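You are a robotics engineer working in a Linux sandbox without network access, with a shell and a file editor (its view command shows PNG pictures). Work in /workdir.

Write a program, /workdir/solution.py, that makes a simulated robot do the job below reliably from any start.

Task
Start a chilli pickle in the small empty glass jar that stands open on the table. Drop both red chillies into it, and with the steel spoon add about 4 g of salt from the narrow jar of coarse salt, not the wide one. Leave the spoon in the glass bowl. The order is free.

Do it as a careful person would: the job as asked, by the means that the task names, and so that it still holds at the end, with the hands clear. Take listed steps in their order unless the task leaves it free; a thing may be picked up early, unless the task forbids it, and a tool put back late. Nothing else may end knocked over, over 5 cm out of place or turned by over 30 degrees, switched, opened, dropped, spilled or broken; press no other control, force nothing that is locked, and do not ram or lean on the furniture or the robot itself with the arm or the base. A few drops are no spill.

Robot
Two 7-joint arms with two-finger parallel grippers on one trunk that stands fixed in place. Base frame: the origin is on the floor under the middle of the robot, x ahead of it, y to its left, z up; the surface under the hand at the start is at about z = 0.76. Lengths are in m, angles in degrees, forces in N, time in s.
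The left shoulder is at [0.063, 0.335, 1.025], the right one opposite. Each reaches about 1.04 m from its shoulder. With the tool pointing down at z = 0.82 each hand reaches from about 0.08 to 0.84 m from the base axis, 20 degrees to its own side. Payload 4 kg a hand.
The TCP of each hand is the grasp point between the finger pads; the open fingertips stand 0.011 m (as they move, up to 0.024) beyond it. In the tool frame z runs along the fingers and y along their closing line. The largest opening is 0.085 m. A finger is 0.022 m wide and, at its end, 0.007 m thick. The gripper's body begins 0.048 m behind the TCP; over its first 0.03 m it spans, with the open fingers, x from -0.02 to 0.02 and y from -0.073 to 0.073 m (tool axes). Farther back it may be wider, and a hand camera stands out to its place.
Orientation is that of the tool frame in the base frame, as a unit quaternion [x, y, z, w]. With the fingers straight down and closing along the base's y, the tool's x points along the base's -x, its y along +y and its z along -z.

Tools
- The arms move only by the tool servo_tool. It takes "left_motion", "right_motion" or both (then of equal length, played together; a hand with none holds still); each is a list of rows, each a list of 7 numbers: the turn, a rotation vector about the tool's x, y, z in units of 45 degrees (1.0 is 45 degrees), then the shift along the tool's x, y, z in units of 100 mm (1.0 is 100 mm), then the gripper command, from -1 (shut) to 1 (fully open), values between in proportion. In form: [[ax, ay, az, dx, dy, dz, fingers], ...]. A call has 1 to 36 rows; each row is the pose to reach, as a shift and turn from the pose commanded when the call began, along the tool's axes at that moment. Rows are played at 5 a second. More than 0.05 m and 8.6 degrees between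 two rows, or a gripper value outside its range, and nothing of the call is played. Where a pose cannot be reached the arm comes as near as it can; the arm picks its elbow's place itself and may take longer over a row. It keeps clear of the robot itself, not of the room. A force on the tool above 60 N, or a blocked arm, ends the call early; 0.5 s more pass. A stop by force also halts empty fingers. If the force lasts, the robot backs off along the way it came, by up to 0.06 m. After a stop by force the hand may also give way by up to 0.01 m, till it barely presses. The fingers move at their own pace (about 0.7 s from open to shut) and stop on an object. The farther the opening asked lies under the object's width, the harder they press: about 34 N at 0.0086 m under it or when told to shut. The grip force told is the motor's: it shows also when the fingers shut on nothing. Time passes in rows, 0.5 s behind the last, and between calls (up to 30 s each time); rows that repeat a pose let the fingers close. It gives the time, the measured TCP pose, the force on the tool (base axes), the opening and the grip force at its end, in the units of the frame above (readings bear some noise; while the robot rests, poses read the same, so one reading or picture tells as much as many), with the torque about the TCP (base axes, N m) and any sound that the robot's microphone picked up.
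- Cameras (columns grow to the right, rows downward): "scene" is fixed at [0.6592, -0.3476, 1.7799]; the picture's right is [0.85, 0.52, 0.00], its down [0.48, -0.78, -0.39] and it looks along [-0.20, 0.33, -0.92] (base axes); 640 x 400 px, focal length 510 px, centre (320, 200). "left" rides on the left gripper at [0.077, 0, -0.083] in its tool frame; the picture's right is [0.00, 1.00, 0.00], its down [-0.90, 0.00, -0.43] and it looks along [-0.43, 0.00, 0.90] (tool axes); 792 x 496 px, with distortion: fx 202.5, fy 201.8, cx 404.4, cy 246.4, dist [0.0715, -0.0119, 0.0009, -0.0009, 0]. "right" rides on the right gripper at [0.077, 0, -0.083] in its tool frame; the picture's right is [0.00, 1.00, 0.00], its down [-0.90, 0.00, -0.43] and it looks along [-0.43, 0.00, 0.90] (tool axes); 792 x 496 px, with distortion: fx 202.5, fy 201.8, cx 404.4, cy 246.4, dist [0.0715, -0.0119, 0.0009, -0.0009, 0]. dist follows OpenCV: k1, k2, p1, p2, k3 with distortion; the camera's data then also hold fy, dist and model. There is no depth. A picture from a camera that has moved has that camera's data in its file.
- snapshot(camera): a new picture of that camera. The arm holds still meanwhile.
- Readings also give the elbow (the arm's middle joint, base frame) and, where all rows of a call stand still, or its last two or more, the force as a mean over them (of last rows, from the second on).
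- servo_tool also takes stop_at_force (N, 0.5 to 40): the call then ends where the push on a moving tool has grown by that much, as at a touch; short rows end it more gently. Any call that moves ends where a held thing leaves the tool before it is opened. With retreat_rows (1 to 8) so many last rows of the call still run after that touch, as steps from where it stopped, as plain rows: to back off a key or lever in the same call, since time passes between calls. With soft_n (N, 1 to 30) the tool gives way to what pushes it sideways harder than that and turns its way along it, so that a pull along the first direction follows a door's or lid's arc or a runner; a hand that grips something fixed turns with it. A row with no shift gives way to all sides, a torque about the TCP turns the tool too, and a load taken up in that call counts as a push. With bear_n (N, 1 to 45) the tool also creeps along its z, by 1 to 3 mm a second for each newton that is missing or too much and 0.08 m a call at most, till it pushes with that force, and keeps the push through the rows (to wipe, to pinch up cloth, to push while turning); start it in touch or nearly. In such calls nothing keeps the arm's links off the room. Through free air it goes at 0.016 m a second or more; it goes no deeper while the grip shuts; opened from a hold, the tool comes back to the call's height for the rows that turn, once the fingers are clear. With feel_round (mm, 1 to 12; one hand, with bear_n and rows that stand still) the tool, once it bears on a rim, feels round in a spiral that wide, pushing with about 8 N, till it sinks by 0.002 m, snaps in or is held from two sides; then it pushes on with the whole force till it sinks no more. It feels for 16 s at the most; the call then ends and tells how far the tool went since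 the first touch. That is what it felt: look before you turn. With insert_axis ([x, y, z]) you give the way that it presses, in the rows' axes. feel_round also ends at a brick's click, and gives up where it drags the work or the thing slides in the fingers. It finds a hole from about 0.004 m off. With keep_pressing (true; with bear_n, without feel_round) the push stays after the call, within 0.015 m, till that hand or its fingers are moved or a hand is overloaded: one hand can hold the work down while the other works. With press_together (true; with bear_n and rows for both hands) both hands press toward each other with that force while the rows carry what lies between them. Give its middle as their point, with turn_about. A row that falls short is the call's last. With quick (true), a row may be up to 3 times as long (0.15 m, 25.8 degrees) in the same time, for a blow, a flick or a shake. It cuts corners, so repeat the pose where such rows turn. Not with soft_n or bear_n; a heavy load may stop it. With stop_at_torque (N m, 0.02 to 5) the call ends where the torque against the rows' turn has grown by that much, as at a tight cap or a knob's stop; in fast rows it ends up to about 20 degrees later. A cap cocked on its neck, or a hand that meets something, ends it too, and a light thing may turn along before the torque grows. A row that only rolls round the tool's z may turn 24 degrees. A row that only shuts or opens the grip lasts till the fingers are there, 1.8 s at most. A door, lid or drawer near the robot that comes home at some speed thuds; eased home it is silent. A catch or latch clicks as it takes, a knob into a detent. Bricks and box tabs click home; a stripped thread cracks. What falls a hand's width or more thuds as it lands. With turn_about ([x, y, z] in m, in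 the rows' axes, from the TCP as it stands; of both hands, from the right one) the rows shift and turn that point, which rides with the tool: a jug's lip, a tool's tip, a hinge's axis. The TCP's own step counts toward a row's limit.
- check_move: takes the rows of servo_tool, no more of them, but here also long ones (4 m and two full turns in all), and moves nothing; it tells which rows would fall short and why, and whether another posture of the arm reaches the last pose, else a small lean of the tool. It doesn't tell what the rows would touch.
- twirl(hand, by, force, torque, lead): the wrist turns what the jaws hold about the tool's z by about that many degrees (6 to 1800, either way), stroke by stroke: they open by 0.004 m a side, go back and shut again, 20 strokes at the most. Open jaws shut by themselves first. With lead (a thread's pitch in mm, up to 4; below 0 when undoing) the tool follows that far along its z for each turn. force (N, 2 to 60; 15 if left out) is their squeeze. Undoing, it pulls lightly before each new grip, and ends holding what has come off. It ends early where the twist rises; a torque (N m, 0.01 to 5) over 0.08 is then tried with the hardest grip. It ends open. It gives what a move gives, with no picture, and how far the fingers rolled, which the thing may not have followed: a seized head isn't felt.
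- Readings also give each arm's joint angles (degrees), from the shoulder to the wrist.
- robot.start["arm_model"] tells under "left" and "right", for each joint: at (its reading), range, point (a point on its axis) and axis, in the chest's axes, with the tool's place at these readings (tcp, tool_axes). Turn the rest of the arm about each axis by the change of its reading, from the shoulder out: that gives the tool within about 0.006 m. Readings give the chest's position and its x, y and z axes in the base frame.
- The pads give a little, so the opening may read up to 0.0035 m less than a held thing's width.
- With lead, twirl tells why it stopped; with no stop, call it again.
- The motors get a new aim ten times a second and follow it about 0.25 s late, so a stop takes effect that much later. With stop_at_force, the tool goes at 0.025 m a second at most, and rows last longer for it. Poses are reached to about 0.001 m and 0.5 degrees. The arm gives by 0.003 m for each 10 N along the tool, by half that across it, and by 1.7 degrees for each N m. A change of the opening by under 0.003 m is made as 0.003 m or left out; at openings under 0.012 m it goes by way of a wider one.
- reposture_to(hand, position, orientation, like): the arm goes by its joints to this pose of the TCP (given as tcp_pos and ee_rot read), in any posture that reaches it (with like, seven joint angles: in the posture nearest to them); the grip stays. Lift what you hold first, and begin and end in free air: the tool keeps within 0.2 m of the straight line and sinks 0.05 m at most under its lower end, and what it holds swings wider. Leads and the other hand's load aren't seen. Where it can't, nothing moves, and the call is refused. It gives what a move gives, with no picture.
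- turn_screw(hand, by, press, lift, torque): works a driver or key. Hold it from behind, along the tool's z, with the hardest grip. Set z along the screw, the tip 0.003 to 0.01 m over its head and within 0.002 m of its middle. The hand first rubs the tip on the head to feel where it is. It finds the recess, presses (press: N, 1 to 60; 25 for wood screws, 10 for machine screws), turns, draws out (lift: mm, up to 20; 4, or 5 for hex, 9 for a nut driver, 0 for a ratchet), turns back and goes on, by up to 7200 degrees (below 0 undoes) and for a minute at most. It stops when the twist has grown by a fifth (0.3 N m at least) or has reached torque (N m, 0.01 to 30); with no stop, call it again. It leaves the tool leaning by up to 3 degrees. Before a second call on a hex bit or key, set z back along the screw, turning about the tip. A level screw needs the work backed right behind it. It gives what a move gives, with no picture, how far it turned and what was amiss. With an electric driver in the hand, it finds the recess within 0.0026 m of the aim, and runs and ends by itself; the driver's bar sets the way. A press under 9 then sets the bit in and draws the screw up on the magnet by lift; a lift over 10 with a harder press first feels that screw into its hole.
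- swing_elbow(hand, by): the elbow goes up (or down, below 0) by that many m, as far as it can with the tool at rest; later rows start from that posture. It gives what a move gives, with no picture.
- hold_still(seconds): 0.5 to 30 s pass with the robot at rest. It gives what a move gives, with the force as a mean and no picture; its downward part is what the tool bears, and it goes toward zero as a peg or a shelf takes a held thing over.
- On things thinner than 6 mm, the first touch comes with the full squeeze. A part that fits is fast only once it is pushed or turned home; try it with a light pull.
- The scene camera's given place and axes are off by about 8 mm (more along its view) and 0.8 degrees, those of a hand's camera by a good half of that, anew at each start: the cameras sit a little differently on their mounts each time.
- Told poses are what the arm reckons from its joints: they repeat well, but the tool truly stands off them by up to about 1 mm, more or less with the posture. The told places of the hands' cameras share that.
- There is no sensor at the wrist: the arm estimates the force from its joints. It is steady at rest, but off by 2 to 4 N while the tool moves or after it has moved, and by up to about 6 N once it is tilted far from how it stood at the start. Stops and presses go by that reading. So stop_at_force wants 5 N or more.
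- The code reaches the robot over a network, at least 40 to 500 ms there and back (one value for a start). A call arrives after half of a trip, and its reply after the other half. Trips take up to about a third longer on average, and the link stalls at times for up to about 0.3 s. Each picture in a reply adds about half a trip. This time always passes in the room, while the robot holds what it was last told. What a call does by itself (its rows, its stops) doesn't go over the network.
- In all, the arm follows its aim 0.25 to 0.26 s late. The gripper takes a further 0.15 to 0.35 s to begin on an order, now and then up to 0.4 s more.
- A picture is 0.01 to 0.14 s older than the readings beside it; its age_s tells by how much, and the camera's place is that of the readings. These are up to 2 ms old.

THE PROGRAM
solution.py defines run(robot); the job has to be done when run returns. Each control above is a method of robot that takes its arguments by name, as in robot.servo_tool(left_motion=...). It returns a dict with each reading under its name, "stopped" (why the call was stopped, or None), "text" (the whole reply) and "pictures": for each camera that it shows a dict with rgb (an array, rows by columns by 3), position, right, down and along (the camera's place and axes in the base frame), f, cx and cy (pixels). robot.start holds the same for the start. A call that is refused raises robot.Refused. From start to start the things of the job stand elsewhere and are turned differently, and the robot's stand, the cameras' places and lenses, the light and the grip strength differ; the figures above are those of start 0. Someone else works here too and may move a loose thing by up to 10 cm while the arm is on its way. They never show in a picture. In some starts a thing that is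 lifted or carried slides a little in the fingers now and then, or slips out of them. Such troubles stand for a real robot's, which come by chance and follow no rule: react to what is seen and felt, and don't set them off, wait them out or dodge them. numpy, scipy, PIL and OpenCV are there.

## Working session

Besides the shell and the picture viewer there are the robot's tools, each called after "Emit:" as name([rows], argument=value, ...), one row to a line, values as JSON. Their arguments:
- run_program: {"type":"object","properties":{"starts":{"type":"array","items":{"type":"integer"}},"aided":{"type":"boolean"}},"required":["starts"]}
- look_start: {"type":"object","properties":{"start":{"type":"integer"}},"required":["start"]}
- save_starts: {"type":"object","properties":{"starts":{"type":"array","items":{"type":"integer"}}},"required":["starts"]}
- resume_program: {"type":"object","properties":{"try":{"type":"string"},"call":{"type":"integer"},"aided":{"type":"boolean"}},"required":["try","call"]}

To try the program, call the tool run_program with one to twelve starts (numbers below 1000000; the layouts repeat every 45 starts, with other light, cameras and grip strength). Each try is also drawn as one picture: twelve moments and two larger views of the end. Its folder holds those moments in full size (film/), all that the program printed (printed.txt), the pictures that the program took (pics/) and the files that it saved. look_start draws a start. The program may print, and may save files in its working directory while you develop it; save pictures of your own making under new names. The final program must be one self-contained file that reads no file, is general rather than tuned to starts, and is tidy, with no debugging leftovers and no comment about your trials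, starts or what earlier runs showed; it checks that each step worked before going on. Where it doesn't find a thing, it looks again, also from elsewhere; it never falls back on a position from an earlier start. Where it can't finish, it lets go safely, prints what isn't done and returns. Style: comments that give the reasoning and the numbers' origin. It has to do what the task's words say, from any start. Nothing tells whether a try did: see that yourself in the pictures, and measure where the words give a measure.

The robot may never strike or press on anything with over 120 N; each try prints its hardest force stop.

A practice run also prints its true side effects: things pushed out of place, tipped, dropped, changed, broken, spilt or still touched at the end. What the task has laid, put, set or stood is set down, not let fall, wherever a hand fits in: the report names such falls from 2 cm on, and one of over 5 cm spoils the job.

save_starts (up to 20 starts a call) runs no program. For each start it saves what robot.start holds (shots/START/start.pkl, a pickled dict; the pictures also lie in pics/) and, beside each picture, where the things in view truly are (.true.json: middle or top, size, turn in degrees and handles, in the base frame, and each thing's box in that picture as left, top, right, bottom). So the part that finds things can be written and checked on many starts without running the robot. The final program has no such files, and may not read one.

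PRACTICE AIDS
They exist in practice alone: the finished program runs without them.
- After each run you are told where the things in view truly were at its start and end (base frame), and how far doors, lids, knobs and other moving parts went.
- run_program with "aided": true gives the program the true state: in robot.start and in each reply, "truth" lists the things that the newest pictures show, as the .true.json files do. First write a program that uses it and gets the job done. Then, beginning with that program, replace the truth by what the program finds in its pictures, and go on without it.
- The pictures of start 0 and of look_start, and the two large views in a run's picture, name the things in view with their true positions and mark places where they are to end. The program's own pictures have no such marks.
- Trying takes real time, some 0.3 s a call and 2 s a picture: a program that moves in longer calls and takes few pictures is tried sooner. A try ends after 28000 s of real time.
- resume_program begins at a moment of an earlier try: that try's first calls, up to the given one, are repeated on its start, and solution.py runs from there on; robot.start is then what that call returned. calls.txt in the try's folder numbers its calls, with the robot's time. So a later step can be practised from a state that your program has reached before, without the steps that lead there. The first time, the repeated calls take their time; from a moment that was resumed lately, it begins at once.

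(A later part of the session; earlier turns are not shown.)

```bash
cd /workdir && sed -n 60,100p src/30_arms.py; cat src/40_seeing.py src/47_jar.py src/48_salt.py
```

```text
        q = np.zeros((len(goals), 7))
        q[:, 0] = -np.arctan2(wrist[:, 1], wrist[:, 0])
        q[:, 1] = (np.arctan2(np.hypot(wrist[:, 0], wrist[:, 1]), wrist[:, 2])
                   - np.arccos((upper ** 2 + span ** 2 - fore ** 2) / (2 * upper * span)))
        q[:, 3] = np.arccos((span ** 2 - upper ** 2 - fore ** 2) / (2 * upper * fore))
        # The three wrist joints are Euler angles about their axes as they stand at zero.
        T, _, directions = self.forward(q)
        z, y = directions[:, 4], directions[:, 5]
        y = y - z * np.sum(y * z, 1, keepdims=True)
        B = np.stack([np.cross(y, z), y, z], 2)
        rest = B.transpose(0, 2, 1) @ goals[:, :3, :3] @ T[:, :3, :3].transpose(0, 2, 1) @ B
        side = np.tile([1.0, -1.0], len(goals) // 2)
        q[:, 4] = np.arctan2(side * rest[:, 1, 2], side * rest[:, 0, 2])
        q[:, 5] = side * np.arccos(np.clip(rest[:, 2, 2], -1, 1))
        q[:, 6] = np.arctan2(side * rest[:, 2, 1], -side * rest[:, 2, 0]) * np.sign(np.sum(z * directions[:, 6], 1))
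        return self.approach(np.clip(q, *self.limits.T), goals, 6)[0]

    def strain(self, q):
        """Cost of a posture: joints near their ends, the arm nearly stretched, the elbow swung aside."""
        room = np.degrees(np.minimum(q - self.limits[:, 0], self.limits[:, 1] - q))
        stretched = np.maximum(0, 30 - np.degrees(q[..., 3])) / 20
        return np.sum((np.maximum(0, 14 - room) / 8) ** 2, -1) + stretched ** 2 + (q[..., 2] / 1.3) ** 2

    def balls(self, q, opening, load):
        """The arm, the hand and its load as balls (x, y, z, radius). The hand's are measured from
        side views: fingers, knuckles, body, the camera, the boxes beside and behind it."""
        half = opening / 2
        hand = [(0, s * y, z, r) for s in (-1, 1) for y, z, r in
                ((half + 0.004, 0.005, 0.011), (half + 0.012, -0.02, 0.014), (0.03 + 0.55 * half, -0.055, 0.02))]
        hand += [(0, 0, -0.078, 0.028), (0, 0, -0.125, 0.039), (0, 0, -0.18, 0.038), (0, 0, -0.24, 0.041),
                 (0.082, 0, -0.097, 0.026), (-0.04, 0, -0.098, 0.022),
                 (0.065, 0.025, -0.152, 0.027), (0.065, -0.025, -0.152, 0.027)]
        hand = np.array(hand + list(load))
        T, points, _ = self.forward(q)
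        centres = hand[:, :3] @ np.swapaxes(T[..., :3, :3], -1, -2) + T[..., None, :3, 3]
        shoulder, elbow, wrist = (points[..., i:i + 1, :] for i in (1, 3, 5))
        share = np.array([[0.25], [0.5], [0.75], [1.0]])
        centres = np.concatenate([centres, elbow + share * (wrist - elbow), shoulder + share * (elbow - shoulder)], -2)
        radii = np.concatenate([hand[:, 3], [0.05, 0.05, 0.05, 0.056, 0.055, 0.055, 0.055, 0.062]])
        return np.concatenate([centres, np.broadcast_to(radii[:, None], centres.shape[:-1] + (1,))], -1)



# ---------------------------------------------------------------- finding the things

# Radius and height of the dark line that each vessel's rim draws, and the radius of its body.
RIMS = {"empty jar": (0.0344, 0.878, 0.040), "salt jar": (0.0305, 0.8835, 0.0375), "glass bowl": (0.0638, 0.8114, 0.065)}
BED = 0.797                 # height of the salt's surface in the standing jar
POD_RADIUS = 0.0045
WORKTOP = np.array([0.72, 0.0]), 0.6        # middle and half width of the part of the table that is in reach


def shade(picture):
    """Log brightness in the mix of colours in which the cloth's red and white nearly cancel,
    so that what darkens the cloth stands out."""
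    return np.log(picture.rgb.astype(np.float32) + 8) @ np.float32([3.0, -1.4, -0.6])


def slid(image, rows, columns):
    """Each cell gets the value that lies so many cells on."""
    return cv2.warpAffine(image, np.float32([[1, 0, columns], [0, 1, rows]]), image.shape[::-1],
                          flags=cv2.INTER_LINEAR | cv2.WARP_INVERSE_MAP)


def ring_votes(picture, grid, radius, z):
    """For a ring round each cell: the share of it that shows as a thin dark line (0 to 1), and
    the weight of that finding, which grows with sharpness and with how much of the ring is in view."""
    points = grid.points(z)
    pixel = picture.grain(points)
    weight = (picture.shows(points) * np.minimum(1, 0.0017 / pixel) ** 2).astype(np.float32)
    flat = blur(picture.sample(blur(shade(picture), 0.5), points), 0.0011 / grid.step)
    scale = (0.002 / grid.step) ** 2
    xx, yy, xy = (cv2.Sobel(flat, cv2.CV_32F, a, b, scale=scale / 4) for a, b in ((0, 2), (2, 0), (1, 1)))
    votes, total = np.zeros((2,) + grid.shape, np.float32)
    for c, s, _ in circle((0, 0, 0), 1, n=48).astype(np.float32):
        across = c * c * xx + 2 * c * s * xy + s * s * yy
        along = xx + yy - across
        dark = np.clip((across - np.abs(along)) / 0.08, -0.5, 1)       # clipped, so a strong edge counts no more
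        votes += slid(dark * weight, c * radius / grid.step, s * radius / grid.step)
        total += slid(weight, c * radius / grid.step, s * radius / grid.step)
    return votes / 48, total / 48


def vessel_scores(pictures, name, grid, apart=()):
    """How well that vessel's rim fits round each cell: about 0.5 for the real one, under 0.25 for chance.
    It is a mean over the pictures, and a ring at another height shows in one of them at the most.
    The salt jar must also show its white salt."""
    votes, total = np.sum([ring_votes(p, grid, *RIMS[name][:2]) for p in pictures], 0)
    score, points = votes / (total + 0.25), grid.points(BED)
    if name == "salt jar":
        white = np.clip((0.5 - fused(pictures, [redness(p) for p in pictures], points)) / 0.3, 0, 1)
        score *= 0.4 + 0.6 * blur(white, 0.01 / grid.step)
    for other in apart:
        score[np.linalg.norm(points[..., :2] - other[:2], axis=-1) < 0.06] = 0
    return score


def find_vessel(pictures, name, near, reach, apart=()):
    """The best place for that vessel's rim within reach of near, and its score."""
    grid = Grid.around(near, reach + RIMS[name][0] + 0.006, 0.001 if reach < 0.05 else 0.002)
    within = np.abs(grid.points(0)[..., :2] - near[:2]).max(-1) <= reach
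    cell, best = peak(vessel_scores(pictures, name, grid, apart) * within)
    return grid.at(cell, RIMS[name][1]), best


def redness(picture):
    """How much redder than grey each pixel is, in units of the cloth's range in this picture:
    0 for its palest threads, 1 for its reddest. That takes out the camera's colour cast."""
    red = np.log(picture.rgb.astype(np.float32) + 8) @ np.float32([1, -1, 0])
    points = Grid((0.25, -0.45), (1.1, 0.4), 0.005).points(TABLE)
    cloth = picture.sample(red, points)[picture.shows(points)]
    cloth = cloth[cloth > 0.02] if np.sum(cloth > 0.02) > 500 else np.array([0.1, 0.75])
    pale, deep = np.percentile(cloth, [8, 88])
    return (red - pale) / (deep - pale)


def fused(pictures, images, points):
    """Mean of the pictures' values at these points, with the sharper ones counting more."""
    weights = [p.shows(points) * (0.002 / p.grain(points)) ** 3 for p in pictures]
    values = [p.sample(image, points) for p, image in zip(pictures, images)]
    return np.float32(np.sum(np.multiply(weights, values), 0) / (sum(weights) + 1e-6))


def find_chillies(pictures, grid):
    """Red pods, reddest first: about 70 by 9 mm and twice as red as the cloth, which the dark spikes
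    of pepper are not. Each comes as a pose on its middle, x along it; from afar they blur to 17 mm."""
    points = grid.points(TABLE + POD_RADIUS + 0.0015)
    red = blur(fused(pictures, [redness(p) for p in pictures], points), 0.001 / grid.step)
    parts = ndimage.label(cv2.morphologyEx(np.uint8(red > 1.55), cv2.MORPH_CLOSE, np.ones((3, 3))))[0]
    pods = []
    for k in 1 + np.flatnonzero(np.bincount(parts.ravel())[1:] * grid.step ** 2 > 0.00015):
        body, strength = points[parts == k], np.percentile(red[parts == k], 80)
        centre = body.mean(0)
        axis = np.linalg.svd(body - centre, full_matrices=False)[2][0]
        side = np.cross(UP, axis)
        s, t = (body - centre) @ axis, (body - centre) @ side
        bend = np.polyfit(s, t, 2)
        length, width = np.ptp(s), 3.5 * np.std(t - np.polyval(bend, s))
        if 0.035 < length < 0.1 and width < 0.025: DEBUG('   cand', centre.round(3), 'len %.3f w %.4f str %.2f' % (length, width, strength))
        if 0.048 < length < 0.09 and width < 0.02 and strength > 1.95:
            middle = centre + bend[2] * side - 0.0015 * UP
            pods.append((strength, pose(middle, axes(UP, axis + bend[1] * side))))
    return [pod for _, pod in sorted(pods, key=lambda found: -found[0])]


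def red_in_jar(picture, rim):
    """Area (square m) of chilli red within the jar's outline."""
    outline = np.vstack([circle([*rim[:2], z], 0.036, n=24) for z in (TABLE, rim[2])])
    within = cv2.fillConvexPoly(np.zeros(picture.rgb.shape[:2], np.uint8), cv2.convexHull(np.int32(picture.project(outline))), 1)
    pixel = np.linalg.norm(outline.mean(0) - picture.eye) / picture.focal[0]
    return float(np.sum(within * picture.free() * (blur(redness(picture), 0.6) > 1.55)) * pixel ** 2)


# The salt jar's frame: origin in the middle of its mouth, z up its axis, x away from the hand.
JAR_HEIGHT = 0.1225
# Seen from the hand that holds it, the glass draws dark lines along the rim, the far side of the
# neck's foot and the near side of the shoulder. Rows: radius, depth under the rim, from and to (degrees).
JAR_LINES = ((0.0303, 0, -180, 180), (0.029, 0.0145, -80, 80), (0.0362, 0.027, 125, 235))
JAR_RIM_EDGES = ((0.0313, 0, -180, 180), (0.028, 0, -180, 180))


def held_jar_poses(x):
    """Poses in the tool frame from rows of: the mouth (3) and the axis' lean back toward the hand."""
    poses = np.tile(np.eye(4), (len(x), 1, 1))
    poses[:, :3, :3] = Rotation.from_euler("Y", x[:, 3], degrees=True).as_matrix() @ axes([1, 0, 0], [0, 0, 1])
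    poses[:, :3, 3] = x[:, :3]
    return poses


def fit_held_jar(picture, guess):
    """The jar's pose in the hand, from that hand's own picture, and how well it fits (up to 1)."""
    grey = np.log(picture.rgb.astype(np.float32).mean(2) + 10)
    dark = np.tanh((blur(grey, 6) - blur(grey, 1.8)) / 0.25)
    slope = np.dstack([cv2.Sobel(blur(grey, 1), cv2.CV_32F, a, b, scale=1 / 8) for a, b in ((1, 0), (0, 1))])

    def arcs(x, rows, ahead=0.0):
        points = np.array([r * heading(np.linspace(a, b, 48) + ahead, np.zeros(48)).T - d * UP for r, d, a, b in rows])
        poses = (picture.tool @ held_jar_poses(x))[:, None]
        return points @ poses[..., :3, :3].swapaxes(-1, -2) + poses[..., None, :3, 3]

    def lines(x):
        return picture.sample(dark, arcs(x, JAR_LINES)).mean((1, 2))

    def edges(x):
        points = arcs(x, JAR_RIM_EDGES)
        run = picture.project(arcs(x, JAR_RIM_EDGES, 1.0)) - picture.project(points)
        run /= np.linalg.norm(run, axis=-1, keepdims=True)
        g = picture.sample(slope, points)
        across, along = np.abs(g[..., 0] * run[..., 1] - g[..., 1] * run[..., 0]), np.abs(np.sum(g * run, -1))
        return np.tanh((across - 2 * along) / 0.12).mean((1, 2))

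    # A jar that slides turns about the pads, which lie at the TCP, and moves along its axis or out of them.
    lean = np.degrees(np.arctan2(-guess[2, 2], guess[0, 2]))
    trials = np.array([[*turn([0, 1, 0], more) @ (guess[:3, 3] + up * guess[:3, 2] + out * guess[:3, 0]), lean + more]
                       for more in np.arange(-16, 16.1, 1) for up in np.arange(-0.022, 0.0101, 0.001)
                       for out in np.arange(-0.006, 0.0061, 0.002)])
    starts, rough = [[*guess[:3, 3], lean]], lines(trials)
    for _ in range(6):
        starts.append(trials[np.argmax(rough)])
        rough[np.all(np.abs(trials - starts[-1]) < [0.0015, 1, 0.0015, 2.5], 1)] = -1

    def score(x):
        return (edges(x) + lines(x)) / 2

    fits = [climb(score, start, [0.0007, 0.0007, 0.0007, 1.2], tries=120) for start in starts]
    fits = [climb(score, start, [0.0005, 0.0003, 0.0005, 1.0], tries=120) for start, _ in fits]
    best, fit = max(fits, key=lambda found: found[1])
    DEBUG('   held jar', best.round(4), round(fit, 2), [round(f, 2) for _, f in fits])
    return held_jar_poses(best[None])[0], fit


JAR_FLOOR = 0.768           # height of the grains on the floor of the standing jar


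def disc(diameter):
    return cv2.getStructuringElement(cv2.MORPH_ELLIPSE, (diameter, diameter))


def salt_in_jar(picture, rim):
    """Grams on the jar's floor, seen from above. So little lies in one layer, and its grains are
    greyer and brighter than the cloth under the glass. In red the cloth is nearly even, so that
    colour gives the light that falls there."""
    grid = Grid.around(rim, 0.045, 0.00025)
    points = grid.points(JAR_FLOOR)
    floor = np.linalg.norm(points[..., :2] - rim[:2], axis=-1) < 0.0368
    bright = np.log(picture.sample(picture.rgb[..., 0].astype(np.float32), points) + 8)
    red = picture.sample(redness(picture), points)
    salt = red < -0.05
    for _ in range(3):
        cloth = np.float32(floor & (cv2.dilate(np.uint8(salt), disc(7)) == 0))
        over = bright - blur(bright * cloth, 24) / (blur(cloth, 24) + 1e-9)
        salt = (over - 0.75 * red > 0.27) | (red < -0.17)
    # Closing takes in the shaded facets; opening takes out the cloth's pale threads.
    salt = cv2.morphologyEx(cv2.morphologyEx(np.uint8(salt & floor), cv2.MORPH_CLOSE, disc(3)), cv2.MORPH_OPEN, disc(7))
    if DEBUG: picture.mask = salt
    # A small grain covers 10 square mm. Those that lie alone tell how far this picture's blur moves all edges.
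    cell = 1000 * grid.step
    areas = np.bincount(ndimage.label(salt)[0].ravel())[1:] * cell ** 2
    alone = areas[(6 < areas) & (areas < 20)]
    small = np.median(alone) if len(alone) > 3 else 10
    edge = cell * sum(cv2.arcLength(c, True) for c in cv2.findContours(salt, cv2.RETR_LIST, cv2.CHAIN_APPROX_NONE)[0])
    area = areas[areas > 0.62 * small].sum() - edge * (np.sqrt(small) - np.sqrt(10)) / np.sqrt(np.pi)
    return float(0.008 * area)          # 0.08 g for a small grain, 0.33 g for a big one of 43 square mm


def salt_on_spoon(picture, spoon, heaped):
    """Grams in the spoon's bowl, from close by, good to about a fifth. Bare steel is smooth but for
    one long highlight; only among grains do edges run two ways at once."""
    cell = 0.2
    middle = carry(spoon, (-0.005, 0, 0.148))
    facing = axes(middle - picture.eye, spoon[:3, 2])
    points = middle + (np.moveaxis(np.indices((260, 220)), 0, -1) - [130, 110]) @ facing[:, :2].T * cell / 1000
    outline = np.zeros(picture.rgb.shape[:2], np.uint8)
    cv2.fillPoly(outline, [np.int32(np.rint(picture.project(carry(spoon, spoon_outline(0.12, 1, 0.001)[0]))))], 1)
    bowl = picture.sample(outline, points)
    inner = np.float32(cv2.erode(bowl, disc(13)))
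    a, b = np.gradient(blur(np.log(picture.sample(picture.rgb.astype(np.float32).mean(2), points) + 70), 1.8))
    size = np.hypot(a, b)
    noise = np.percentile(np.abs(a - blur(a, 6))[40:110, 60:160], 60)       # the bowl's rear half is mostly bare
    a, b = (np.clip((size - 3 * noise - 0.001) / 0.006, 0, 1) * g / (size + 1e-9) * inner for g in (a, b))
    aa, bb, ab = (blur(g, 4.5) / (blur(inner, 4.5) + 1e-3) for g in (a * a, b * b, a * b))
    corners = (aa + bb) / 2 - np.hypot((aa - bb) / 2, ab)
    salt = ndimage.binary_fill_holes(cv2.morphologyEx(np.uint8(corners > 0.06) * bowl, cv2.MORPH_CLOSE, disc(15)))
    salt = cv2.erode(np.uint8(salt) | 1 - bowl, disc(7)) & bowl
    area = salt.sum() * cell ** 2
    if DEBUG: picture.mask, picture.points, picture.area = salt, points, area
    # The heap grows higher as it grows wider: 430 square mm weigh 4.9 g as scooped, 3.4 g once tipped level.
    return float(0.0038 * area + (1.75e-5 if heaped else 0.95e-5) * area ** 2)
```

```bash
cd /workdir && cat src/60_job.py src/90_run.py
```

```text
# ---------------------------------------------------------------- handling and looking

# Where the hands look from: position, azimuth and dip of the tool. The camera looks 25 degrees lower.
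VIEWS = (("left", (0.48, 0.27, 1.04), -8, 56), ("right", (0.46, -0.22, 1.04), 15, 56),
         ("right", (0.68, -0.17, 1.02), 20, 42), ("left", (0.78, 0.25, 1.02), -12, 42))
MORE_VIEWS = (("left", (0.72, 0.45, 1.04), 20, 42), ("right", (0.70, -0.45, 1.04), -15, 42),
              ("right", (0.55, -0.10, 1.06), 35, 65), ("left", (0.55, 0.10, 1.06), -35, 65))
NEAR_VIEWS = (("right", (0.42, -0.28, 1.05), 0, 70), ("left", (0.42, 0.08, 1.05), -20, 70))
REST = {"left": pose((0.52, 0.33, 1.05), axes(heading(0, 50), UP)),
        "right": pose((0.57, -0.28, 1.05), axes(heading(58, 15), UP))}


class Slipped(Exception):
    """A thing has left the fingers, or was never between them."""


def back(T, distance):
    return shifted(T, -distance * T[:3, 2])


class Worker(Hands):
    """Knows where the vessels stand and what the hands hold, and keeps checking both."""

    def __init__(self, robot):
        super().__init__(robot)
        self.pictures = [self.picture(h, robot.start) for h in HANDS]
        self.places = {}                        # middle of each vessel's rim
        self.held = {h: None for h in HANDS}
        self.in_hand = {}                       # pose of the held thing in the tool frame
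        self.bulk = {}                          # balls round it, in its own frame
        self.width = {}                         # opening that the fingers read on it
        self.on_spoon = 0.0                     # grams of salt

    def go(self, hand, *poses, **options):
        arrived = self.move(hand, *poses, **options)
        self.feel(hand, arrived)
        if not arrived:
            raise GiveUp("the %s hand was stopped (%s)" % (hand, self.stop))

    def go_best(self, hand, options, opening=None, make_room=True, **more):
        """Where there is no way, the other hand may be what bars it."""
        try:
            index = self.reach(hand, options, None if self.held[hand] else opening, **more)
        except GiveUp as reason:
            DEBUG('   BARRED', hand, reason, self.stop)
            self.feel(hand, False)
            if not make_room or gap(self.aim[OTHER[hand]], REST[OTHER[hand]])[0] < 0.01:
                raise
            self.rest(OTHER[hand], make_room=False)
            return self.go_best(hand, options, opening, False, **more)
        self.feel(hand, True)
        return index

    def feel(self, hand, arrived):
        """Fingers that have lost their thing shut further."""
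        if self.held[hand] and not arrived:
            self.now = self.robot.hold_still(seconds=1.0)
        for h in HANDS:
            if self.held[h] and (self.opening(h) < 0.35 * self.width[h] or h == hand and "left the tool" in (self.stop or "")):
                name = self.held[h]
                self.release(h, self.width[h] + 0.02)
                raise Slipped("the %s slipped out of the %s hand" % (name, h))

    def grasp(self, hand, name, widths, in_hand, balls):
        """Shuts the fingers; balls (x, y, z, radius) give the thing's bulk in its own frame."""
        before, width = self.opening(hand), self.fingers(hand, 0.0)
        DEBUG('   grasp', hand, name, width, self.now[hand + '_finger_force'], self.now[hand + '_contact_force'], self.now['time_s'])
        if not widths[0] <= width <= widths[1]:
            self.fingers(hand, before)
            self.go(hand, back(self.aim[hand], 0.06), step=0.02)
            raise Slipped("the %s hand did not get hold of the %s" % (hand, name))
        self.held[hand], self.width[hand], self.bulk[hand] = name, width, balls
        self.hold(hand, in_hand)

    def hold(self, hand, in_hand):
        self.in_hand[hand] = in_hand
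        self.load[hand] = [(*carry(in_hand, ball[:3]), ball[3]) for ball in self.bulk[hand]]

    def release(self, hand, opening):
        self.held[hand], self.load[hand] = None, []
        self.fingers(hand, opening)

    def holding(self, hand, thing):
        """The tool pose that has the held thing at this pose."""
        return thing @ inverse(self.in_hand[hand])

    def rise(self, hand):
        """Straight up, till the hand is over the jars; at full stretch it has to draw in, too."""
        here = self.aim[hand]
        if here[2, 3] < 0.95:
            inward = unit((self.arms[hand].shoulder - here[:3, 3]) * [1, 1, 0])
            ends = [shifted(here, (0.96 - here[2, 3]) * UP + more * inward) for more in (0, 0.03, 0.08)]
            short = self.arms[hand].follow(np.tile(self.joints(hand), (3, 1)), [line(here, end) for end in ends])[1].max(1)
            self.go(hand, ends[int(np.argmin(np.maximum(short, 0.002)))], step=0.025)

    def rest(self, hand, make_room=True):
        """Aside and high up. A hand that would spill salt on the way stays where it is."""
        if self.held[hand] != "salt jar" and not (self.held[hand] == "spoon" and self.on_spoon):
            self.rise(hand)
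            self.go_best(hand, [(0, [REST[hand] @ BY_THE_FACES if self.held[hand] == "spoon" else REST[hand]])], 0.085, make_room)

    def insist(self, step):
        """A step starts from what it sees and holds, so after a mishap it is simply begun again:
        up to eight times after a slip, twice after anything else."""
        patience = 8
        while True:
            try:
                return step()
            except (Slipped, GiveUp, self.robot.Refused) as mishap:
                DEBUG('MISHAP', mishap, self.now['time_s'], self.stop, [self.tool(h)[:3, 3].round(3) for h in HANDS])
                patience -= 1 if isinstance(mishap, Slipped) else 3
                if patience < 0:
                    raise GiveUp(mishap)
                print("Trying again: %s." % mishap)

    def look_from(self, views):
        """Pictures from those of the views that a free hand can get to."""
        pictures = []
        for hand, position, azimuth, dip in views:
            options = [(100 * more, [pose(position + more * UP, axes(heading(azimuth, dip), UP))]) for more in (0, 0.05)]
            if not self.held[hand] and self.rank(hand, options, 0.085, HANDS):
                self.go_best(hand, options, opening=0.085)
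                pictures.append(self.picture(hand))
        return pictures

    def note(self, name, place):
        self.places[name] = place
        self.room.glass[name] = (place[0], place[1], RIMS[name][2], RIMS[name][1] + 0.001)
        self.room.clear(place, RIMS[name][2] + 0.03)

    def place(self, name):
        if name not in self.places:
            raise GiveUp("the %s was not found" % name)
        return self.places[name]

    def survey(self):
        """Looks over the table, sets the cameras right and finds the three vessels."""
        for views in (VIEWS, MORE_VIEWS):
            self.pictures += self.look_from(views)
            calibrate(self.pictures[-8:], self.mounts)
            self.room.survey(self.pictures)
            for name in ("salt jar", "glass bowl", "empty jar"):
                others = [place for other, place in self.places.items() if other != name]
                place, score = find_vessel(self.pictures, name, *WORKTOP, others)
                DEBUG(name, place.round(4), round(score, 2))
                if score > 0.27:
                    self.note(name, place)
            if len(self.places) == 3:
                return

    def view(self, hand):
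        """A picture in which what the hand holds is known to hide the room."""
        picture = self.picture(hand)
        picture.cover = [(*carry(picture.tool, ball[:3]), ball[3]) for ball in self.load[hand]]
        return picture

    def still_there(self, name, hand):
        """Checks a vessel's place and makes it more exact. One that is off by over 4 mm may be on the
        move, so two looks have to agree. The flatter the view, the less of the rim shows, and a ring just
        where it is expected needs less proof. Returns the last picture, or None if the vessel is gone."""
        for _ in range(4):
            picture, last = self.view(hand), self.places[name]
            place, score = find_vessel([picture], name, last, 0.012)
            same = np.linalg.norm(place - last) < 0.004
            DEBUG('   check', name, place.round(4), (place - last).round(4), round(score, 2), 'dip', round(dip_of(last - picture.eye)), TRUTH(name))
            if score < np.interp(dip_of(last - picture.eye), (25, 45), (0.2, 0.27)) * (0.8 if same else 1):
                return None
            self.note(name, place)
            if same:
                return picture
        return None

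    def find_again(self, name, hand):
        """A vessel is not where it was: it may have been moved by up to 0.1 m. The hand goes to the spots
        that show that patch best, and does not turn, so that it spills nothing. One picture can mistake
        a ring at another height for the rim; two from 9 cm apart cannot."""
        self.rise(hand)
        last, picture = self.places[name], self.view(hand)
        others = [place for other, place in self.places.items() if other != name and other in self.room.glass]
        offsets = np.arange(-0.36, 0.37, 0.04)
        spots = np.array([[last[0] + x, last[1] + y, z] for x in offsets for y in offsets for z in (0.98, 1.04, 1.10)])
        patch = np.vstack([circle(last, radius, n=12) for radius in (0.04, 0.09, 0.13)]) - (spots - picture.tool[:3, 3])[:, None]
        merit = np.mean(picture.shows(patch) * np.minimum(1, 0.0015 / picture.grain(patch)) ** 2, 1)
        merit -= 0.4 * np.linalg.norm(spots - picture.tool[:3, 3], axis=1)
        grid, pictures, scores = Grid.around(last, 0.28, 0.002), [], []
        away = np.linalg.norm(grid.points(last[2]) - last, axis=-1)
        for reach in (0, 0.13, 0.13, 0.21, 0.21):
            order = np.argsort(-merit)[:120]
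            ways = [line(self.aim[hand], pose(spot, self.aim[hand][:3, :3]), 0.025) for spot in spots[order]]
            postures = self.arms[hand].follow(np.tile(self.joints(hand), (len(ways), 1)), ways)
            best = int(np.argmin(self.costs(hand, *postures, self.opening(hand), (name,)) / 100 - merit[order]))
            if self.can(hand, ways[best][-1:], (name,)):
                self.go(hand, ways[best][-1], step=0.025)
            merit[np.linalg.norm(spots - spots[order[best]], axis=1) < 0.09] = -1
            pictures.append(self.view(hand))
            scores.append(ndimage.maximum_filter(vessel_scores(pictures[-1:], name, grid, others), 4))
            cell, score = peak(np.sort(scores, 0)[-2:].min(0) * (away < reach))
            DEBUG('   again', name, grid.at(cell, 0).round(4), round(score, 2), TRUTH(name))
            if score > 0.24:
                return self.note(name, find_vessel(pictures, name, grid.at(cell, 0), 0.008)[0])
        raise GiveUp("the %s is not to be seen" % name)

    def come_to(self, hand, name, options_for, closer=0, **more):
        """Goes to the first pose of the best option for that vessel, and on by so many more, and makes
        sure at both that the vessel has not been moved meanwhile. Returns the option's index and the
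        last picture."""
        for _ in range(4):
            index = self.go_best(hand, options_for(self.place(name)), **more)
            picture = self.still_there(name, hand)
            if picture and closer:
                self.go(hand, *options_for(self.places[name])[index][1][1:closer + 1], step=0.02, swing=5)
                picture = self.still_there(name, hand)
            if picture:
                return index, picture
            self.find_again(name, hand)
        raise GiveUp("the %s does not stay in its place" % name)


def run(robot):
    """The salt goes in first, while the jar's floor is bare and the grains on it can be counted."""
    job = Job(robot)
    steps = (("look over the table", job.look_around), ("add the salt", job.add_salt),
             ("put the salt jar back", job.return_salt_jar), ("leave the spoon in the glass bowl", job.return_spoon),
             ("drop both red chillies in", job.add_chillies), ("clear the hands", job.let_go))
    for text, step in steps:
        try:
            job.insist(step)
        except GiveUp as reason:
            print("Not done: %s (%s)." % (text, reason))
        DEBUG('STEP', text, job.now['time_s'])
    print("In the jar: about %.1f g of salt and %d red chillies." % (job.salt, job.pods_in))
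```

```bash
cd /workdir && sed -n 1,250p src/70_salt.py
```

```text
# ---------------------------------------------------------------- the salt

SALT_WANTED = 4.0
SPOON_BALLS = [(0, 0, z, 0.008) for z in (0.06, 0.08, 0.1)] + [(-0.004, 0, z, 0.017) for z in (0.128, 0.153)]
JAR_TILT = 75               # the salt heaps at about 45 degrees, so it gathers at the low wall and stays in
JAR_ROLL = 50               # about the jar's axis, which brings the left camera over its mouth
UPRIGHT, DRAWN_BACK, JUST_SHORT, OVER_SPOON = range(4)      # the jar's poses at the place of scooping
SHOW = (0.018, 0.006, -10)  # where in the salt jar's mouth the spoon is shown to the left camera
GRAMS_PER_DEPTH = 500       # each mm that the spoon goes further into the heap loads half a gram


def spoon_at(place, azimuth, dip, roll=0.0):
    """Pose of the spoon with its tip at that place."""
    R = axes(heading(azimuth, dip), UP) @ turn([0, 0, 1], roll)
    return pose(place - R @ SPOON_TIP, R)


def spoon_in_jar(jar, depth, low, slant, roll=0.0):
    """Pose of the spoon in the tilted jar: its tip so deep under the rim and so far from the axis
    toward the low wall, its handle steeper than the axis by slant."""
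    axis = jar[:3, 2]
    down = -unit(UP - axis * axis[2])
    return spoon_at(jar[:3, 3] - depth * axis + low * down, azimuth_of(-axis), dip_of(-axis) + slant, roll)


def from_behind(spoon):
    """The right hand looks with its camera on top, rolls, and takes the handle's last 40 mm by its flat
    faces. It closes 2 mm high and 1.5 degrees flatter, so it lifts the spoon and doesn't lever it on the rim."""
    in_line = spoon @ pose((0.002, 0, 0.017), turn([0, 1, 0], 1.5))
    grip = in_line @ BY_THE_FACES
    return [shifted(back(in_line, 0.075), 0.02 * UP), back(grip, 0.05), grip, shifted(back(grip, 0.01), 0.09 * UP)]


class Salter(Worker):
    """The salt lies 90 mm down in a jar with a mouth of 56 mm, where a spoon can't be levelled. So the
    left hand tilts that jar toward the spoon in the right hand."""

    def __init__(self, robot):
        super().__init__(robot)
        self.salt = 0.0             # grams in the pickle jar
        self.heap = 0.0655          # depth under the tilted jar's rim at which the spoon meets salt
        self.home = None            # pose in which the salt jar stood
        self.station = None         # its poses for scooping
        self.jar_fit = 0.34         # least score at which the jar is taken as seen in the hand
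        self.spoon = None           # pose of the spoon in the glass bowl, as long as that is known

    # -- the spoon

    def see_spoon(self, pictures):
        spoon, fit = find_leaning_spoon(pictures, self.place("glass bowl"))
        self.spoon = spoon if fit > 0.22 else None
        for along in (0, 0.03) * (fit > 0.22):
            self.room.clear(carry(spoon, (0, 0, along)), 0.035)
        return self.spoon is not None

    def look_for_spoon(self):
        """The free hands look into the glass bowl, then again from elsewhere."""
        for hand in HANDS:
            self.rise(hand)
        for more, dip in ((0, 50), (35, 35)):
            pictures = []
            for hand in (h for h in HANDS if not self.held[h]):
                def options(bowl):
                    toward = azimuth_of(bowl - self.arms[hand].shoulder) + more * (1 if hand == "right" else -1)
                    return [(abs(aside) / 20 + far * 10 + steeper / 5, [pose(bowl - far * z, axes(z, UP))])
                            for aside in (0, -20, 20) for steeper in (0, 20) for far in (0.2, 0.26)
                            for z in [heading(toward + aside, dip + steeper)]]

                pictures.append(self.come_to(hand, "glass bowl", options, opening=0.085)[1])
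                if self.see_spoon(pictures):
                    return
                self.rest(hand)
        raise GiveUp("the spoon is not to be seen in the glass bowl")

    def spoon_still_there(self, hand):
        """A last look before the fingers go to the handle."""
        picture = self.still_there("glass bowl", hand)
        if not picture:
            self.spoon = None
            self.find_again("glass bowl", hand)
        return bool(picture) and self.see_spoon([picture])

    def turn_spoon(self, turns):
        """The left hand pinches the handle from above and turns the spoon round in its bowl by one
        of these (penalty, degrees)."""
        def keys(by, dip, side, swing):
            outward = azimuth_of(-self.spoon[:3, 2])
            z = heading(outward, dip)
            grip = pose(carry(self.spoon, (0, 0, 0.029)) - 0.014 * z, axes(z, side * heading(outward, dip - 90)))
            steps = np.linspace(0, by, 1 + int(np.ceil(abs(by) / swing)))
            arc = [swung(shifted(grip, 0.012 * UP), self.places["glass bowl"], UP, step) for step in steps]
            view = shifted(back(grip, 0.08), 0.02 * UP - 0.07 * heading(outward) * (side > 0))     # the bowl clear of the fingers
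            return [view, back(grip, 0.06), grip, *arc, shifted(arc[-1], -0.0115 * UP), shifted(back(arc[-1], 0.05), 0.04 * UP)]

        ways = [(penalty + abs(dip - 70) / 10 + (side < 0), (by, dip, side))
                for penalty, by in turns for dip in (50, 60, 70, 85) for side in (1, -1)]
        index = self.go_best("left", [(p, keys(*way, 30)) for p, way in ways], opening=0.085, skip=("glass bowl",))
        planned = self.spoon
        if not self.spoon_still_there("left") or gap(planned, self.spoon)[0] > 0.025:
            return
        _, over, grip, *arc, down, away = keys(*ways[index][1], 7.5)
        spoon, self.spoon = self.spoon, None
        self.go("left", over, opening=0.036, step=0.015)
        self.go("left", grip, step=0.015)
        self.grasp("left", "spoon", (0.009, 0.016), inverse(grip) @ spoon, [])
        self.go("left", arc[0], step=0.006)
        self.go("left", *arc[1:], swing=8)
        self.go("left", down, step=0.004)
        self.release("left", 0.036)
        self.go("left", away)
        self.spoon = swung(spoon, self.places["glass bowl"], UP, ways[index][1][0])

    def take_spoon(self):
        """The scoop needs the spoon in line with the right hand. Where its handle points away from
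        that hand, the left one turns it first."""
        for _ in range(7):
            if self.spoon is None:
                self.look_for_spoon()
            bowl = self.places["glass bowl"]
            off = wrap(azimuth_of(self.arms["right"].shoulder - bowl) - azimuth_of(-self.spoon[:3, 2]))
            turns = [0] + [wrap(off + more) for more in range(-45, 46, 15)]
            options = [(abs(wrap(by - off)) / 15, from_behind(swung(self.spoon, bowl, UP, by))) for by in turns]
            ranked = self.rank("right", options, 0.036, ("glass bowl", "left"))
            if not ranked:
                raise GiveUp("the right hand cannot get at the spoon")
            costs = {turns[index]: cost for cost, index, _ in ranked[::-1]}
            if costs.get(0, np.inf) > ranked[0][0] + 8:
                good = sorted(costs, key=costs.get)[:3]
                whole = [(costs[by] + abs(by + more) / 90, by + more) for by in good for more in (0, -360 * np.sign(by))]
                partly = [(30, part * by) for _, by in whole[:2] for part in (0.35, 0.6)]
                self.make_way("right", bowl)
                self.turn_spoon(whole + partly)
                continue
            self.make_way("left", bowl)
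            planned = self.spoon
            self.go_best("right", [(0, from_behind(planned))], opening=0.036, skip=("glass bowl",))
            if self.spoon_still_there("right") and gap(planned, self.spoon)[0] < 0.025:
                spoon, self.spoon = self.spoon, None
                _, near, grip, up = from_behind(spoon)
                self.go("right", near, grip, step=0.015, swing=8.2)
                self.grasp("right", "spoon", (0.0008, 0.004), pose((0, 0, -0.017)) @ inverse(BY_THE_FACES), SPOON_BALLS)
                self.on_spoon = 0.0
                return self.go("right", up, step=0.02)
        raise GiveUp("the spoon could not be taken")

    def make_way(self, hand, place):
        if np.linalg.norm(self.aim[hand][:3, 3] - place) < 0.27 and gap(self.aim[hand], REST[hand])[0] > 0.01:
            self.rest(hand)

    def see_held_spoon(self, picture):
        """The handle slides and turns between the pads now and then. Returns whether they still have
        25 mm of it, and it still lies along them."""
        for more in (0, 12, -12, 24, -24):
            guess = swung(self.in_hand["right"], np.array([0, 0, 0.01]), [0, 1, 0], more)
            seen, fit = fit_held_spoon(picture, self.tool("right"), guess)
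            if fit > (0.3 if more else 0.22):
                self.hold("right", seen)
                break
        held = self.in_hand["right"]
        return held[2, 3] < 0 and abs(carry(held, (0, 0, 0.025))[0]) < 0.009 and held[2, 2] > np.cos(np.radians(13))

    def show_spoon(self):
        """The right camera cannot see the spoon past its own finger, so the free left hand looks at it."""
        self.rise("right")
        self.go_best("right", [(0, [self.holding("right", spoon_at(np.array([0.64, 0.03, 1.0]), 75, 5))])])
        self.rise("left")
        return all([self.see_held_spoon(picture) for picture in self.look_from([("left", (0.60, 0.04, 1.07), -10, 45)])])

    def lay_spoon_down(self):
        """Leans the spoon in the glass bowl, 1 mm over where it will rest and with its tip 4 mm short of
        the far wall, so that it doesn't push the bowl."""
        def options(bowl):
            toward = azimuth_of(self.arms["right"].shoulder - bowl)
            rests = leaning(bowl, np.array([[toward + more, 0, SPOON_OVERHANG + 0.004, 0.001] for more in range(-45, 46, 15)]))
            grips = [self.holding("right", rest) for rest in rests]
            return [(abs(k - 3), [shifted(back(grip, 0.01), 0.09 * UP), shifted(grip, 0.015 * UP), grip, back(grip, 0.055),
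                                  from_behind(rest)[0]]) for k, (grip, rest) in enumerate(zip(grips, rests))]

        self.show_spoon()
        self.rest("left")
        index, _ = self.come_to("right", "glass bowl", options, skip=("glass bowl",))
        _, near, grip, *away = options(self.places["glass bowl"])[index][1]
        self.go("right", near, step=0.02)
        self.go("right", grip, step=0.005)
        self.release("right", 0.036)
        self.go("right", *away, step=0.025, swing=8.2)
        self.spoon_still_there("right")

    # -- the salt jar

    def take_salt_jar(self):
        """From the side and low down, near its centre of mass, where the 3.5 N of its weight cannot
        turn it between the pads. The palm stays just clear of the glass."""
        def options(rim):
            toward = azimuth_of(rim - self.arms["left"].shoulder)
            found = []
            for more, dip, rise in itertools.product(range(-60, 61, 12), (20, 26), (0.0, 0.05)):
                short = 0.002 if dip == 20 else 0.0055
                grip = pose([*rim[:2], TABLE + 0.052] - short * heading(toward + more), axes(heading(toward + more, dip), UP))
                held = inverse(pose([*rim[:2], TABLE + JAR_HEIGHT], axes(UP, grip[:3, 2]))) @ grip
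                found.append((abs(more) / 25 + (dip - 20) / 2 + rise * 10,
                              [shifted(back(grip, 0.095), (0.015 + rise) * UP), shifted(back(grip, 0.055), rise / 2 * UP),
                               grip, shifted(grip, 0.14 * UP), *[jar @ held for jar in self.station_at(0.62, 0.18, 0)]]))
            return found

        self.rise("left")
        index, _ = self.come_to("left", "salt jar", options, closer=1, opening=0.085, skip=("salt jar",))
        _, near, grip, up, *_ = options(self.places["salt jar"])[index][1]
        self.go("left", near, grip, step=0.015)
        self.home = pose([*self.places["salt jar"][:2], TABLE + JAR_HEIGHT], axes(UP, grip[:3, 2]))
        self.grasp("left", "salt jar", (0.069, 0.079), inverse(grip) @ self.home, [(0, 0, -0.085, 0.04), (0, 0, -0.03, 0.04)])
        self.station = None
        self.room.glass.pop("salt jar", None)
        self.go("left", up, step=0.02)

    def see_held_jar(self):
        """Whether the jar shows where it should be in the hand. In poor light the score is lower
        throughout, so the same low score is not doubted twice."""
        seen, fit = fit_held_jar(self.picture("left"), self.in_hand["left"])
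        if fit < self.jar_fit or abs(self.opening("left") - self.width["left"]) > 0.004:
            self.jar_fit = min(self.jar_fit, max(0.85 * fit, 0.24))
            return False
        self.hold("left", seen)
        return True

    def jar_sits_well(self):
        """A jar that has slid far would lead the spoon's handle against the left camera."""
        if not self.see_held_jar():
            return False
        camera = carry(inverse(self.in_hand["left"]), (0.077, 0, -0.083))
        DEBUG('   camera in jar frame', camera.round(4))
        return camera[0] < -0.035 and camera[2] < 0.05

    def jar_stage(self):
        return int(np.argmin([np.dot(gap(self.aim["left"], self.holding("left", jar)), (1, 0.003)) for jar in self.station]))

    def move_jar(self, stage):
        """Along the station's poses, from the one that the jar is nearest to."""
        keys, now = [self.holding("left", jar) for jar in self.station], self.jar_stage()
        way = keys[now + 1:stage + 1] if stage > now else keys[stage:now][::-1]
        self.go("left", *way or [keys[stage]], step=0.02, swing=6)

    def part_hands(self):
        """The jar draws back from the spoon, which first comes to the middle of its mouth."""
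        if self.held["left"] and self.station and self.jar_stage() > DRAWN_BACK:
            if self.held["right"] and gap(self.aim["right"], *self.in_jar(self.station[-1], SHOW))[0] > 0.005:
                self.go("right", *self.in_jar(self.station[-1], SHOW), step=0.01, swing=5)
            self.move_jar(DRAWN_BACK)
```

```bash
cd /workdir && sed -n 250,470p src/70_salt.py
```

```text
            self.move_jar(DRAWN_BACK)

    def put_salt_jar_back(self):
        """To the place and the turn that it had. It is lowered till the table takes it: the last 8 mm
        by feel, or the last 90 where it may hang lower in the hand than it did."""
        if self.station:
            self.move_jar(UPRIGHT)
            self.station = None
            self.go_best("left", [(0, [self.holding("left", shifted(self.home, 0.15 * UP))])], steady=True)
        sure = self.see_held_jar()
        self.go("left", self.holding("left", shifted(self.home, 0.09 * UP)), step=0.025)
        if sure:
            self.go("left", self.holding("left", shifted(self.home, 0.025 * UP)), step=0.025)
            self.see_held_jar()
            self.go("left", self.holding("left", shifted(self.home, 0.006 * UP)), step=0.008)
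        self.move("left", self.holding("left", shifted(self.home, -0.002 * UP)), step=0.002 if sure else 0.004, stop_at_force=8)
        DEBUG('   set down', sure, self.now['stopped'], (self.tool('left') @ self.in_hand['left'])[:3, 3] - self.home[:3, 3], self.now['left_contact_force'])
        self.release("left", 0.085)
        self.note("salt jar", self.home[:3, 3])
        here = self.aim["left"]
        self.go("left", back(here, 0.055), shifted(back(here, 0.095), 0.065 * UP), step=0.02)
        self.still_there("salt jar", "left")

    # -- scooping

    def station_at(self, x, y, more):
        """Poses of the jar at a place for scooping: upright, tilted but drawn back, and in two steps
        pushed over the spoon. It tilts toward the right hand."""
        middle = np.array([x, y, 1.01])
        forward = azimuth_of(middle - self.arms["left"].shoulder) + more
        upright = pose(middle + 0.06 * UP, axes(UP, heading(forward)))
        tilted = swung(upright, middle, heading(forward), JAR_TILT)
        tilted = swung(tilted, middle, tilted[:3, 2], -JAR_ROLL)
        away = 0.13 * heading(forward + 90)
        return shifted(upright, away), shifted(tilted, away), back(tilted, 0.027), tilted

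    def in_jar(self, jar, *keys):
        return [self.holding("right", spoon_in_jar(jar, *key)) for key in keys]

    def scoop_keys(self, jar, depth):
        """The tip slides along the low wall, 4 mm over the glass, and rises out of the heap."""
        return self.in_jar(jar, (0.045, 0.016, 15), (0.058, 0.0295, 15), (depth, 0.0295, 15),
                           (depth - 0.002, 0.012, 0), (0.068, -0.004, -10), SHOW)

    def shed_keys(self, jar, roll):
        return self.in_jar(jar, (0.068, 0, -5), (0.068, 0, -5, -roll), (0.068, 0, -5), SHOW)

    def work_keys(self, jar):
        return self.in_jar(jar, SHOW) + self.scoop_keys(jar, 0.08) + self.shed_keys(jar, 60)

    def go_to_station(self):
        """The place where both arms move most freely, and that leaves the pickle jar clear."""
        stations = [self.station_at(*at) for at in itertools.product((0.54, 0.62, 0.70), (0.08, 0.16, 0.24), (-15, 0, 15))]
        target = self.places["empty jar"]
        costs = np.array([50.0 * max(0, 0.2 - np.linalg.norm((jars[1][:3, 3] - target)[:2])) for jars in stations])
        for hand, options in (("left", [[self.holding("left", jar) for jar in jars] for jars in stations]),
                              ("right", [self.work_keys(jars[-1]) for jars in stations])):
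            paths = [route([self.aim[hand]] + keys, 0.04, 12) for keys in options]
            postures = self.arms[hand].follow(np.tile(self.joints(hand), (len(paths), 1)), paths)
            costs += self.costs(hand, *postures, self.opening(hand), HANDS)
        DEBUG('   stations', np.sort(costs)[:6].round(1), stations[np.argmin(costs)][-1][:3, 3].round(2), round(azimuth_of(stations[np.argmin(costs)][0][:3, 0])))
        if costs.min() >= 100:
            raise GiveUp("the two hands have no place to work together")
        self.station = stations[np.argmin(costs)]
        self.go("left", *[self.holding("left", jar) for jar in self.station[:2]], swing=6)

    def bring_spoon(self):
        """The spoon waits where the jar's mouth will come. The jar stops just short of it, where the left
        camera sees the spoon's point. Returns whether the spoon still lies well in the hand."""
        keys = self.work_keys(self.station[-1])
        if not self.can("right", keys):
            self.go_best("right", [(0, [REST["right"] @ BY_THE_FACES] + keys)])
        self.go("right", keys[0])
        self.raise_elbow("right")
        self.move_jar(JUST_SHORT)
        if not self.see_held_spoon(self.picture("left")):
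            return False
        self.go("right", *self.in_jar(self.station[-1], SHOW))
        self.move_jar(OVER_SPOON)
        return True

    def weigh_by_eye(self, heaped):
        picture = self.picture("left")
        self.see_held_spoon(picture)
        grams = salt_on_spoon(picture, self.tool("right") @ self.in_hand["right"], heaped)
        DEBUG('   LOAD', heaped, round(grams, 2), self.now['time_s'])
        return grams

    def fill_spoon(self, least, most):
        """Scoops deeper while there is too little, and tips some back while there is too much. A spoon
        rolled by 42 degrees keeps about 3 g, at 54 next to nothing."""
        jar, aim = self.station[-1], (least + most) / 2 if most < 2 else 0.85 * most
        load, roll = self.weigh_by_eye(False), 0
        for remaining in range(10)[::-1]:
            if load < least and remaining > 1:
                depth = float(np.clip(self.heap + (aim - load / 2) / GRAMS_PER_DEPTH, 0.061, 0.081))
                keys = self.scoop_keys(jar, depth)
                way = route([self.aim["right"]] + keys[:2], 0.012, 6) + route(keys[1:5], 0.006, 5) + line(*keys[4:], 0.012)
                if not self.play("right", way):
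                    self.feel("right", False)
                    self.go("right", *keys[3:], step=0.006, swing=5)
                before, load, roll = load, self.weigh_by_eye(True), 0
                self.heap = depth - (load - before / 2) / GRAMS_PER_DEPTH + 0.001 * (load < before + 0.1)
                DEBUG('   scooped', round(depth, 4), 'heap', round(self.heap, 4))
            elif load > most:
                roll = max(roll + 3, np.interp(aim, (0.4, 1.5, 3.0, 4.0), (51, 47, 42, 38))) if remaining else 70
                self.go("right", *self.shed_keys(jar, roll), step=0.017, swing=7.5)
                load = self.weigh_by_eye(False)
                DEBUG('   shed', roll)
            else:
                break
        self.on_spoon = load

    # -- into the pickle jar

    def dump_options(self, rim):
        """The spoon first tips its point up, so that the salt rolls back to its middle. Then it goes down into
        the jar as it tips forward, its point 7 mm from the far wall and its handle 4 mm over the near rim: the
        grains slide off 30 to 60 mm deep. From the rim's height they would hit the floor hard enough to jolt
        the jar along. Rows: the tip's place ahead of, left of and over the mouth's middle; dip; roll."""
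        found = []
        toward = azimuth_of(rim - self.arms["right"].shoulder)
        for more, steep, lifted in itertools.product(range(-15, 76, 15), (52, 44, 36), (-16, -6, 5)):
            half, full = (0.003 - 0.0605 * np.tan(np.radians(dip)) for dip in (15 + steep / 2, steep))
            rows = ((0.06, 0.03, 0.125 - 0.003 * lifted, lifted, 0), (0.06, 0.03, 0.11, 5, 0), (0.022, 0, 0.013, 7, 0),
                    (0.024, 0, -0.005, 15, 0), (0.025, 0, -0.018, 23, 0), (0.029, 0, -0.032, 30, 0),
                    (0.030, 0, half, 15 + steep / 2, 0), (0.030, 0, full, steep, 0),
                    (0.025, 0, full + 0.015, steep, -35), (0.023, 0, full + 0.018, steep, -70), (0.018, 0, 0.03, steep, -70))
            level = axes(UP, heading(toward + more))
            keys = [spoon_at(rim + level @ place, toward + more, dip, roll) for *place, dip, roll in rows]
            found.append((abs(more - 40) / 25 + (52 - steep) / 3 + (lifted + 16) / 3, [self.holding("right", key) for key in keys]))
        return found

    def empty_spoon(self):
        index, _ = self.come_to("right", "empty jar", self.dump_options, closer=1, skip=("empty jar",),
                                steady=True, step=0.025, swing=5)
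        _, _, over, *inside, out = self.dump_options(self.places["empty jar"])[index][1]
        self.go("right", *line(self.aim["right"], over, 0.02), *route([over] + inside, 0.022, 8.2), *line(inside[-1], out, 0.02), swing=8.3)
        before, load = self.salt, self.on_spoon
        self.salt, self.on_spoon = before + load, 0.0
        counted = self.count_salt()
        if counted is not None:
            # Glare or a hidden corner can spoil a count, so it may only correct the estimate so far.
            self.salt = float(np.clip(counted, before + 0.55 * load - 0.3, before + 1.45 * load + 0.3))
        DEBUG('   SALT load %.2f counted %s total %.2f' % (load, counted, self.salt), self.now['time_s'])

    def top_views(self, rim):
        """Poses from which the right camera sees the jar's whole floor through its mouth, past the fingers."""
        toward = azimuth_of(rim - self.arms["right"].shoulder)
        mount = inverse(self.pictures[1].tool) @ self.pictures[1].place()
        found = []
        for more, (dip, roll), side, z in itertools.product(range(-30, 61, 15), ((33, 62), (42, 70)), (-1, 1), (1.0, 1.04, 1.09)):
            R = axes(heading(toward + more, dip), UP) @ turn([0, 0, 1], side * roll)
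            eye = np.array([*rim[:2], z]) - 0.012 * heading(toward + more)
            found.append((abs(more - 20) / 30 + (z - 1) * 60, [pose(eye - R @ mount[:3, 3], R)]))
        return found

    def count_salt(self):
        """Grams in the pickle jar, or None where the camera cannot be brought over it. From more than
        22 mm off its axis the neck hides part of the floor."""
        for _ in range(2):
            try:
                self.go_best("right", self.top_views(self.places["empty jar"]), steady=True)
            except GiveUp:
                return None
            TAG('count')
            picture = self.view("right")
            place, score = find_vessel([picture], "empty jar", self.places["empty jar"], 0.04)
            DEBUG('   top view', place.round(4), round(score, 2), TRUTH('empty jar'))
            if score < 0.35:
                self.find_again("empty jar", "right")
                continue
            self.note("empty jar", place)
            if np.linalg.norm((picture.eye - place)[:2]) < 0.022:
                return salt_in_jar(picture, place)
        return None

    def add_salt(self):
        """Salt can't be taken out again, and the amount on the spoon is known less well than that in the
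        jar. So the first spoonful is a little short, and smaller ones make up for what is counted."""
        self.place("empty jar"), self.place("salt jar")
        for _ in range(40):
            self.part_hands()
            missing = SALT_WANTED - self.salt
            if missing < 0.45:
                return
            if not self.held["right"]:
                self.return_salt_jar()
                self.take_spoon()
                if not self.show_spoon():
                    self.lay_spoon_down()
            elif self.on_spoon:
                self.empty_spoon()
            elif not self.held["left"]:
                self.rest("right")
                self.take_salt_jar()
            elif not self.jar_sits_well():
                self.return_salt_jar()
            elif not self.station:
                self.go_to_station()
            elif self.bring_spoon():
                self.fill_spoon(0.62 * missing if missing > 2.5 else max(missing - 0.3, 0.15), 0.91 * missing + 0.35)
            else:
                self.return_salt_jar()
                self.lay_spoon_down()
        raise GiveUp("only about %.1f g are in the jar" % self.salt)

    def return_salt_jar(self):
        if self.held["left"] == "salt jar":
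            self.part_hands()
            self.rest("right")
            self.put_salt_jar_back()
            self.rise("left")

    def return_spoon(self):
        if self.held["right"] == "spoon":
            self.lay_spoon_down()
        if self.spoon is None:
            self.look_for_spoon()
```

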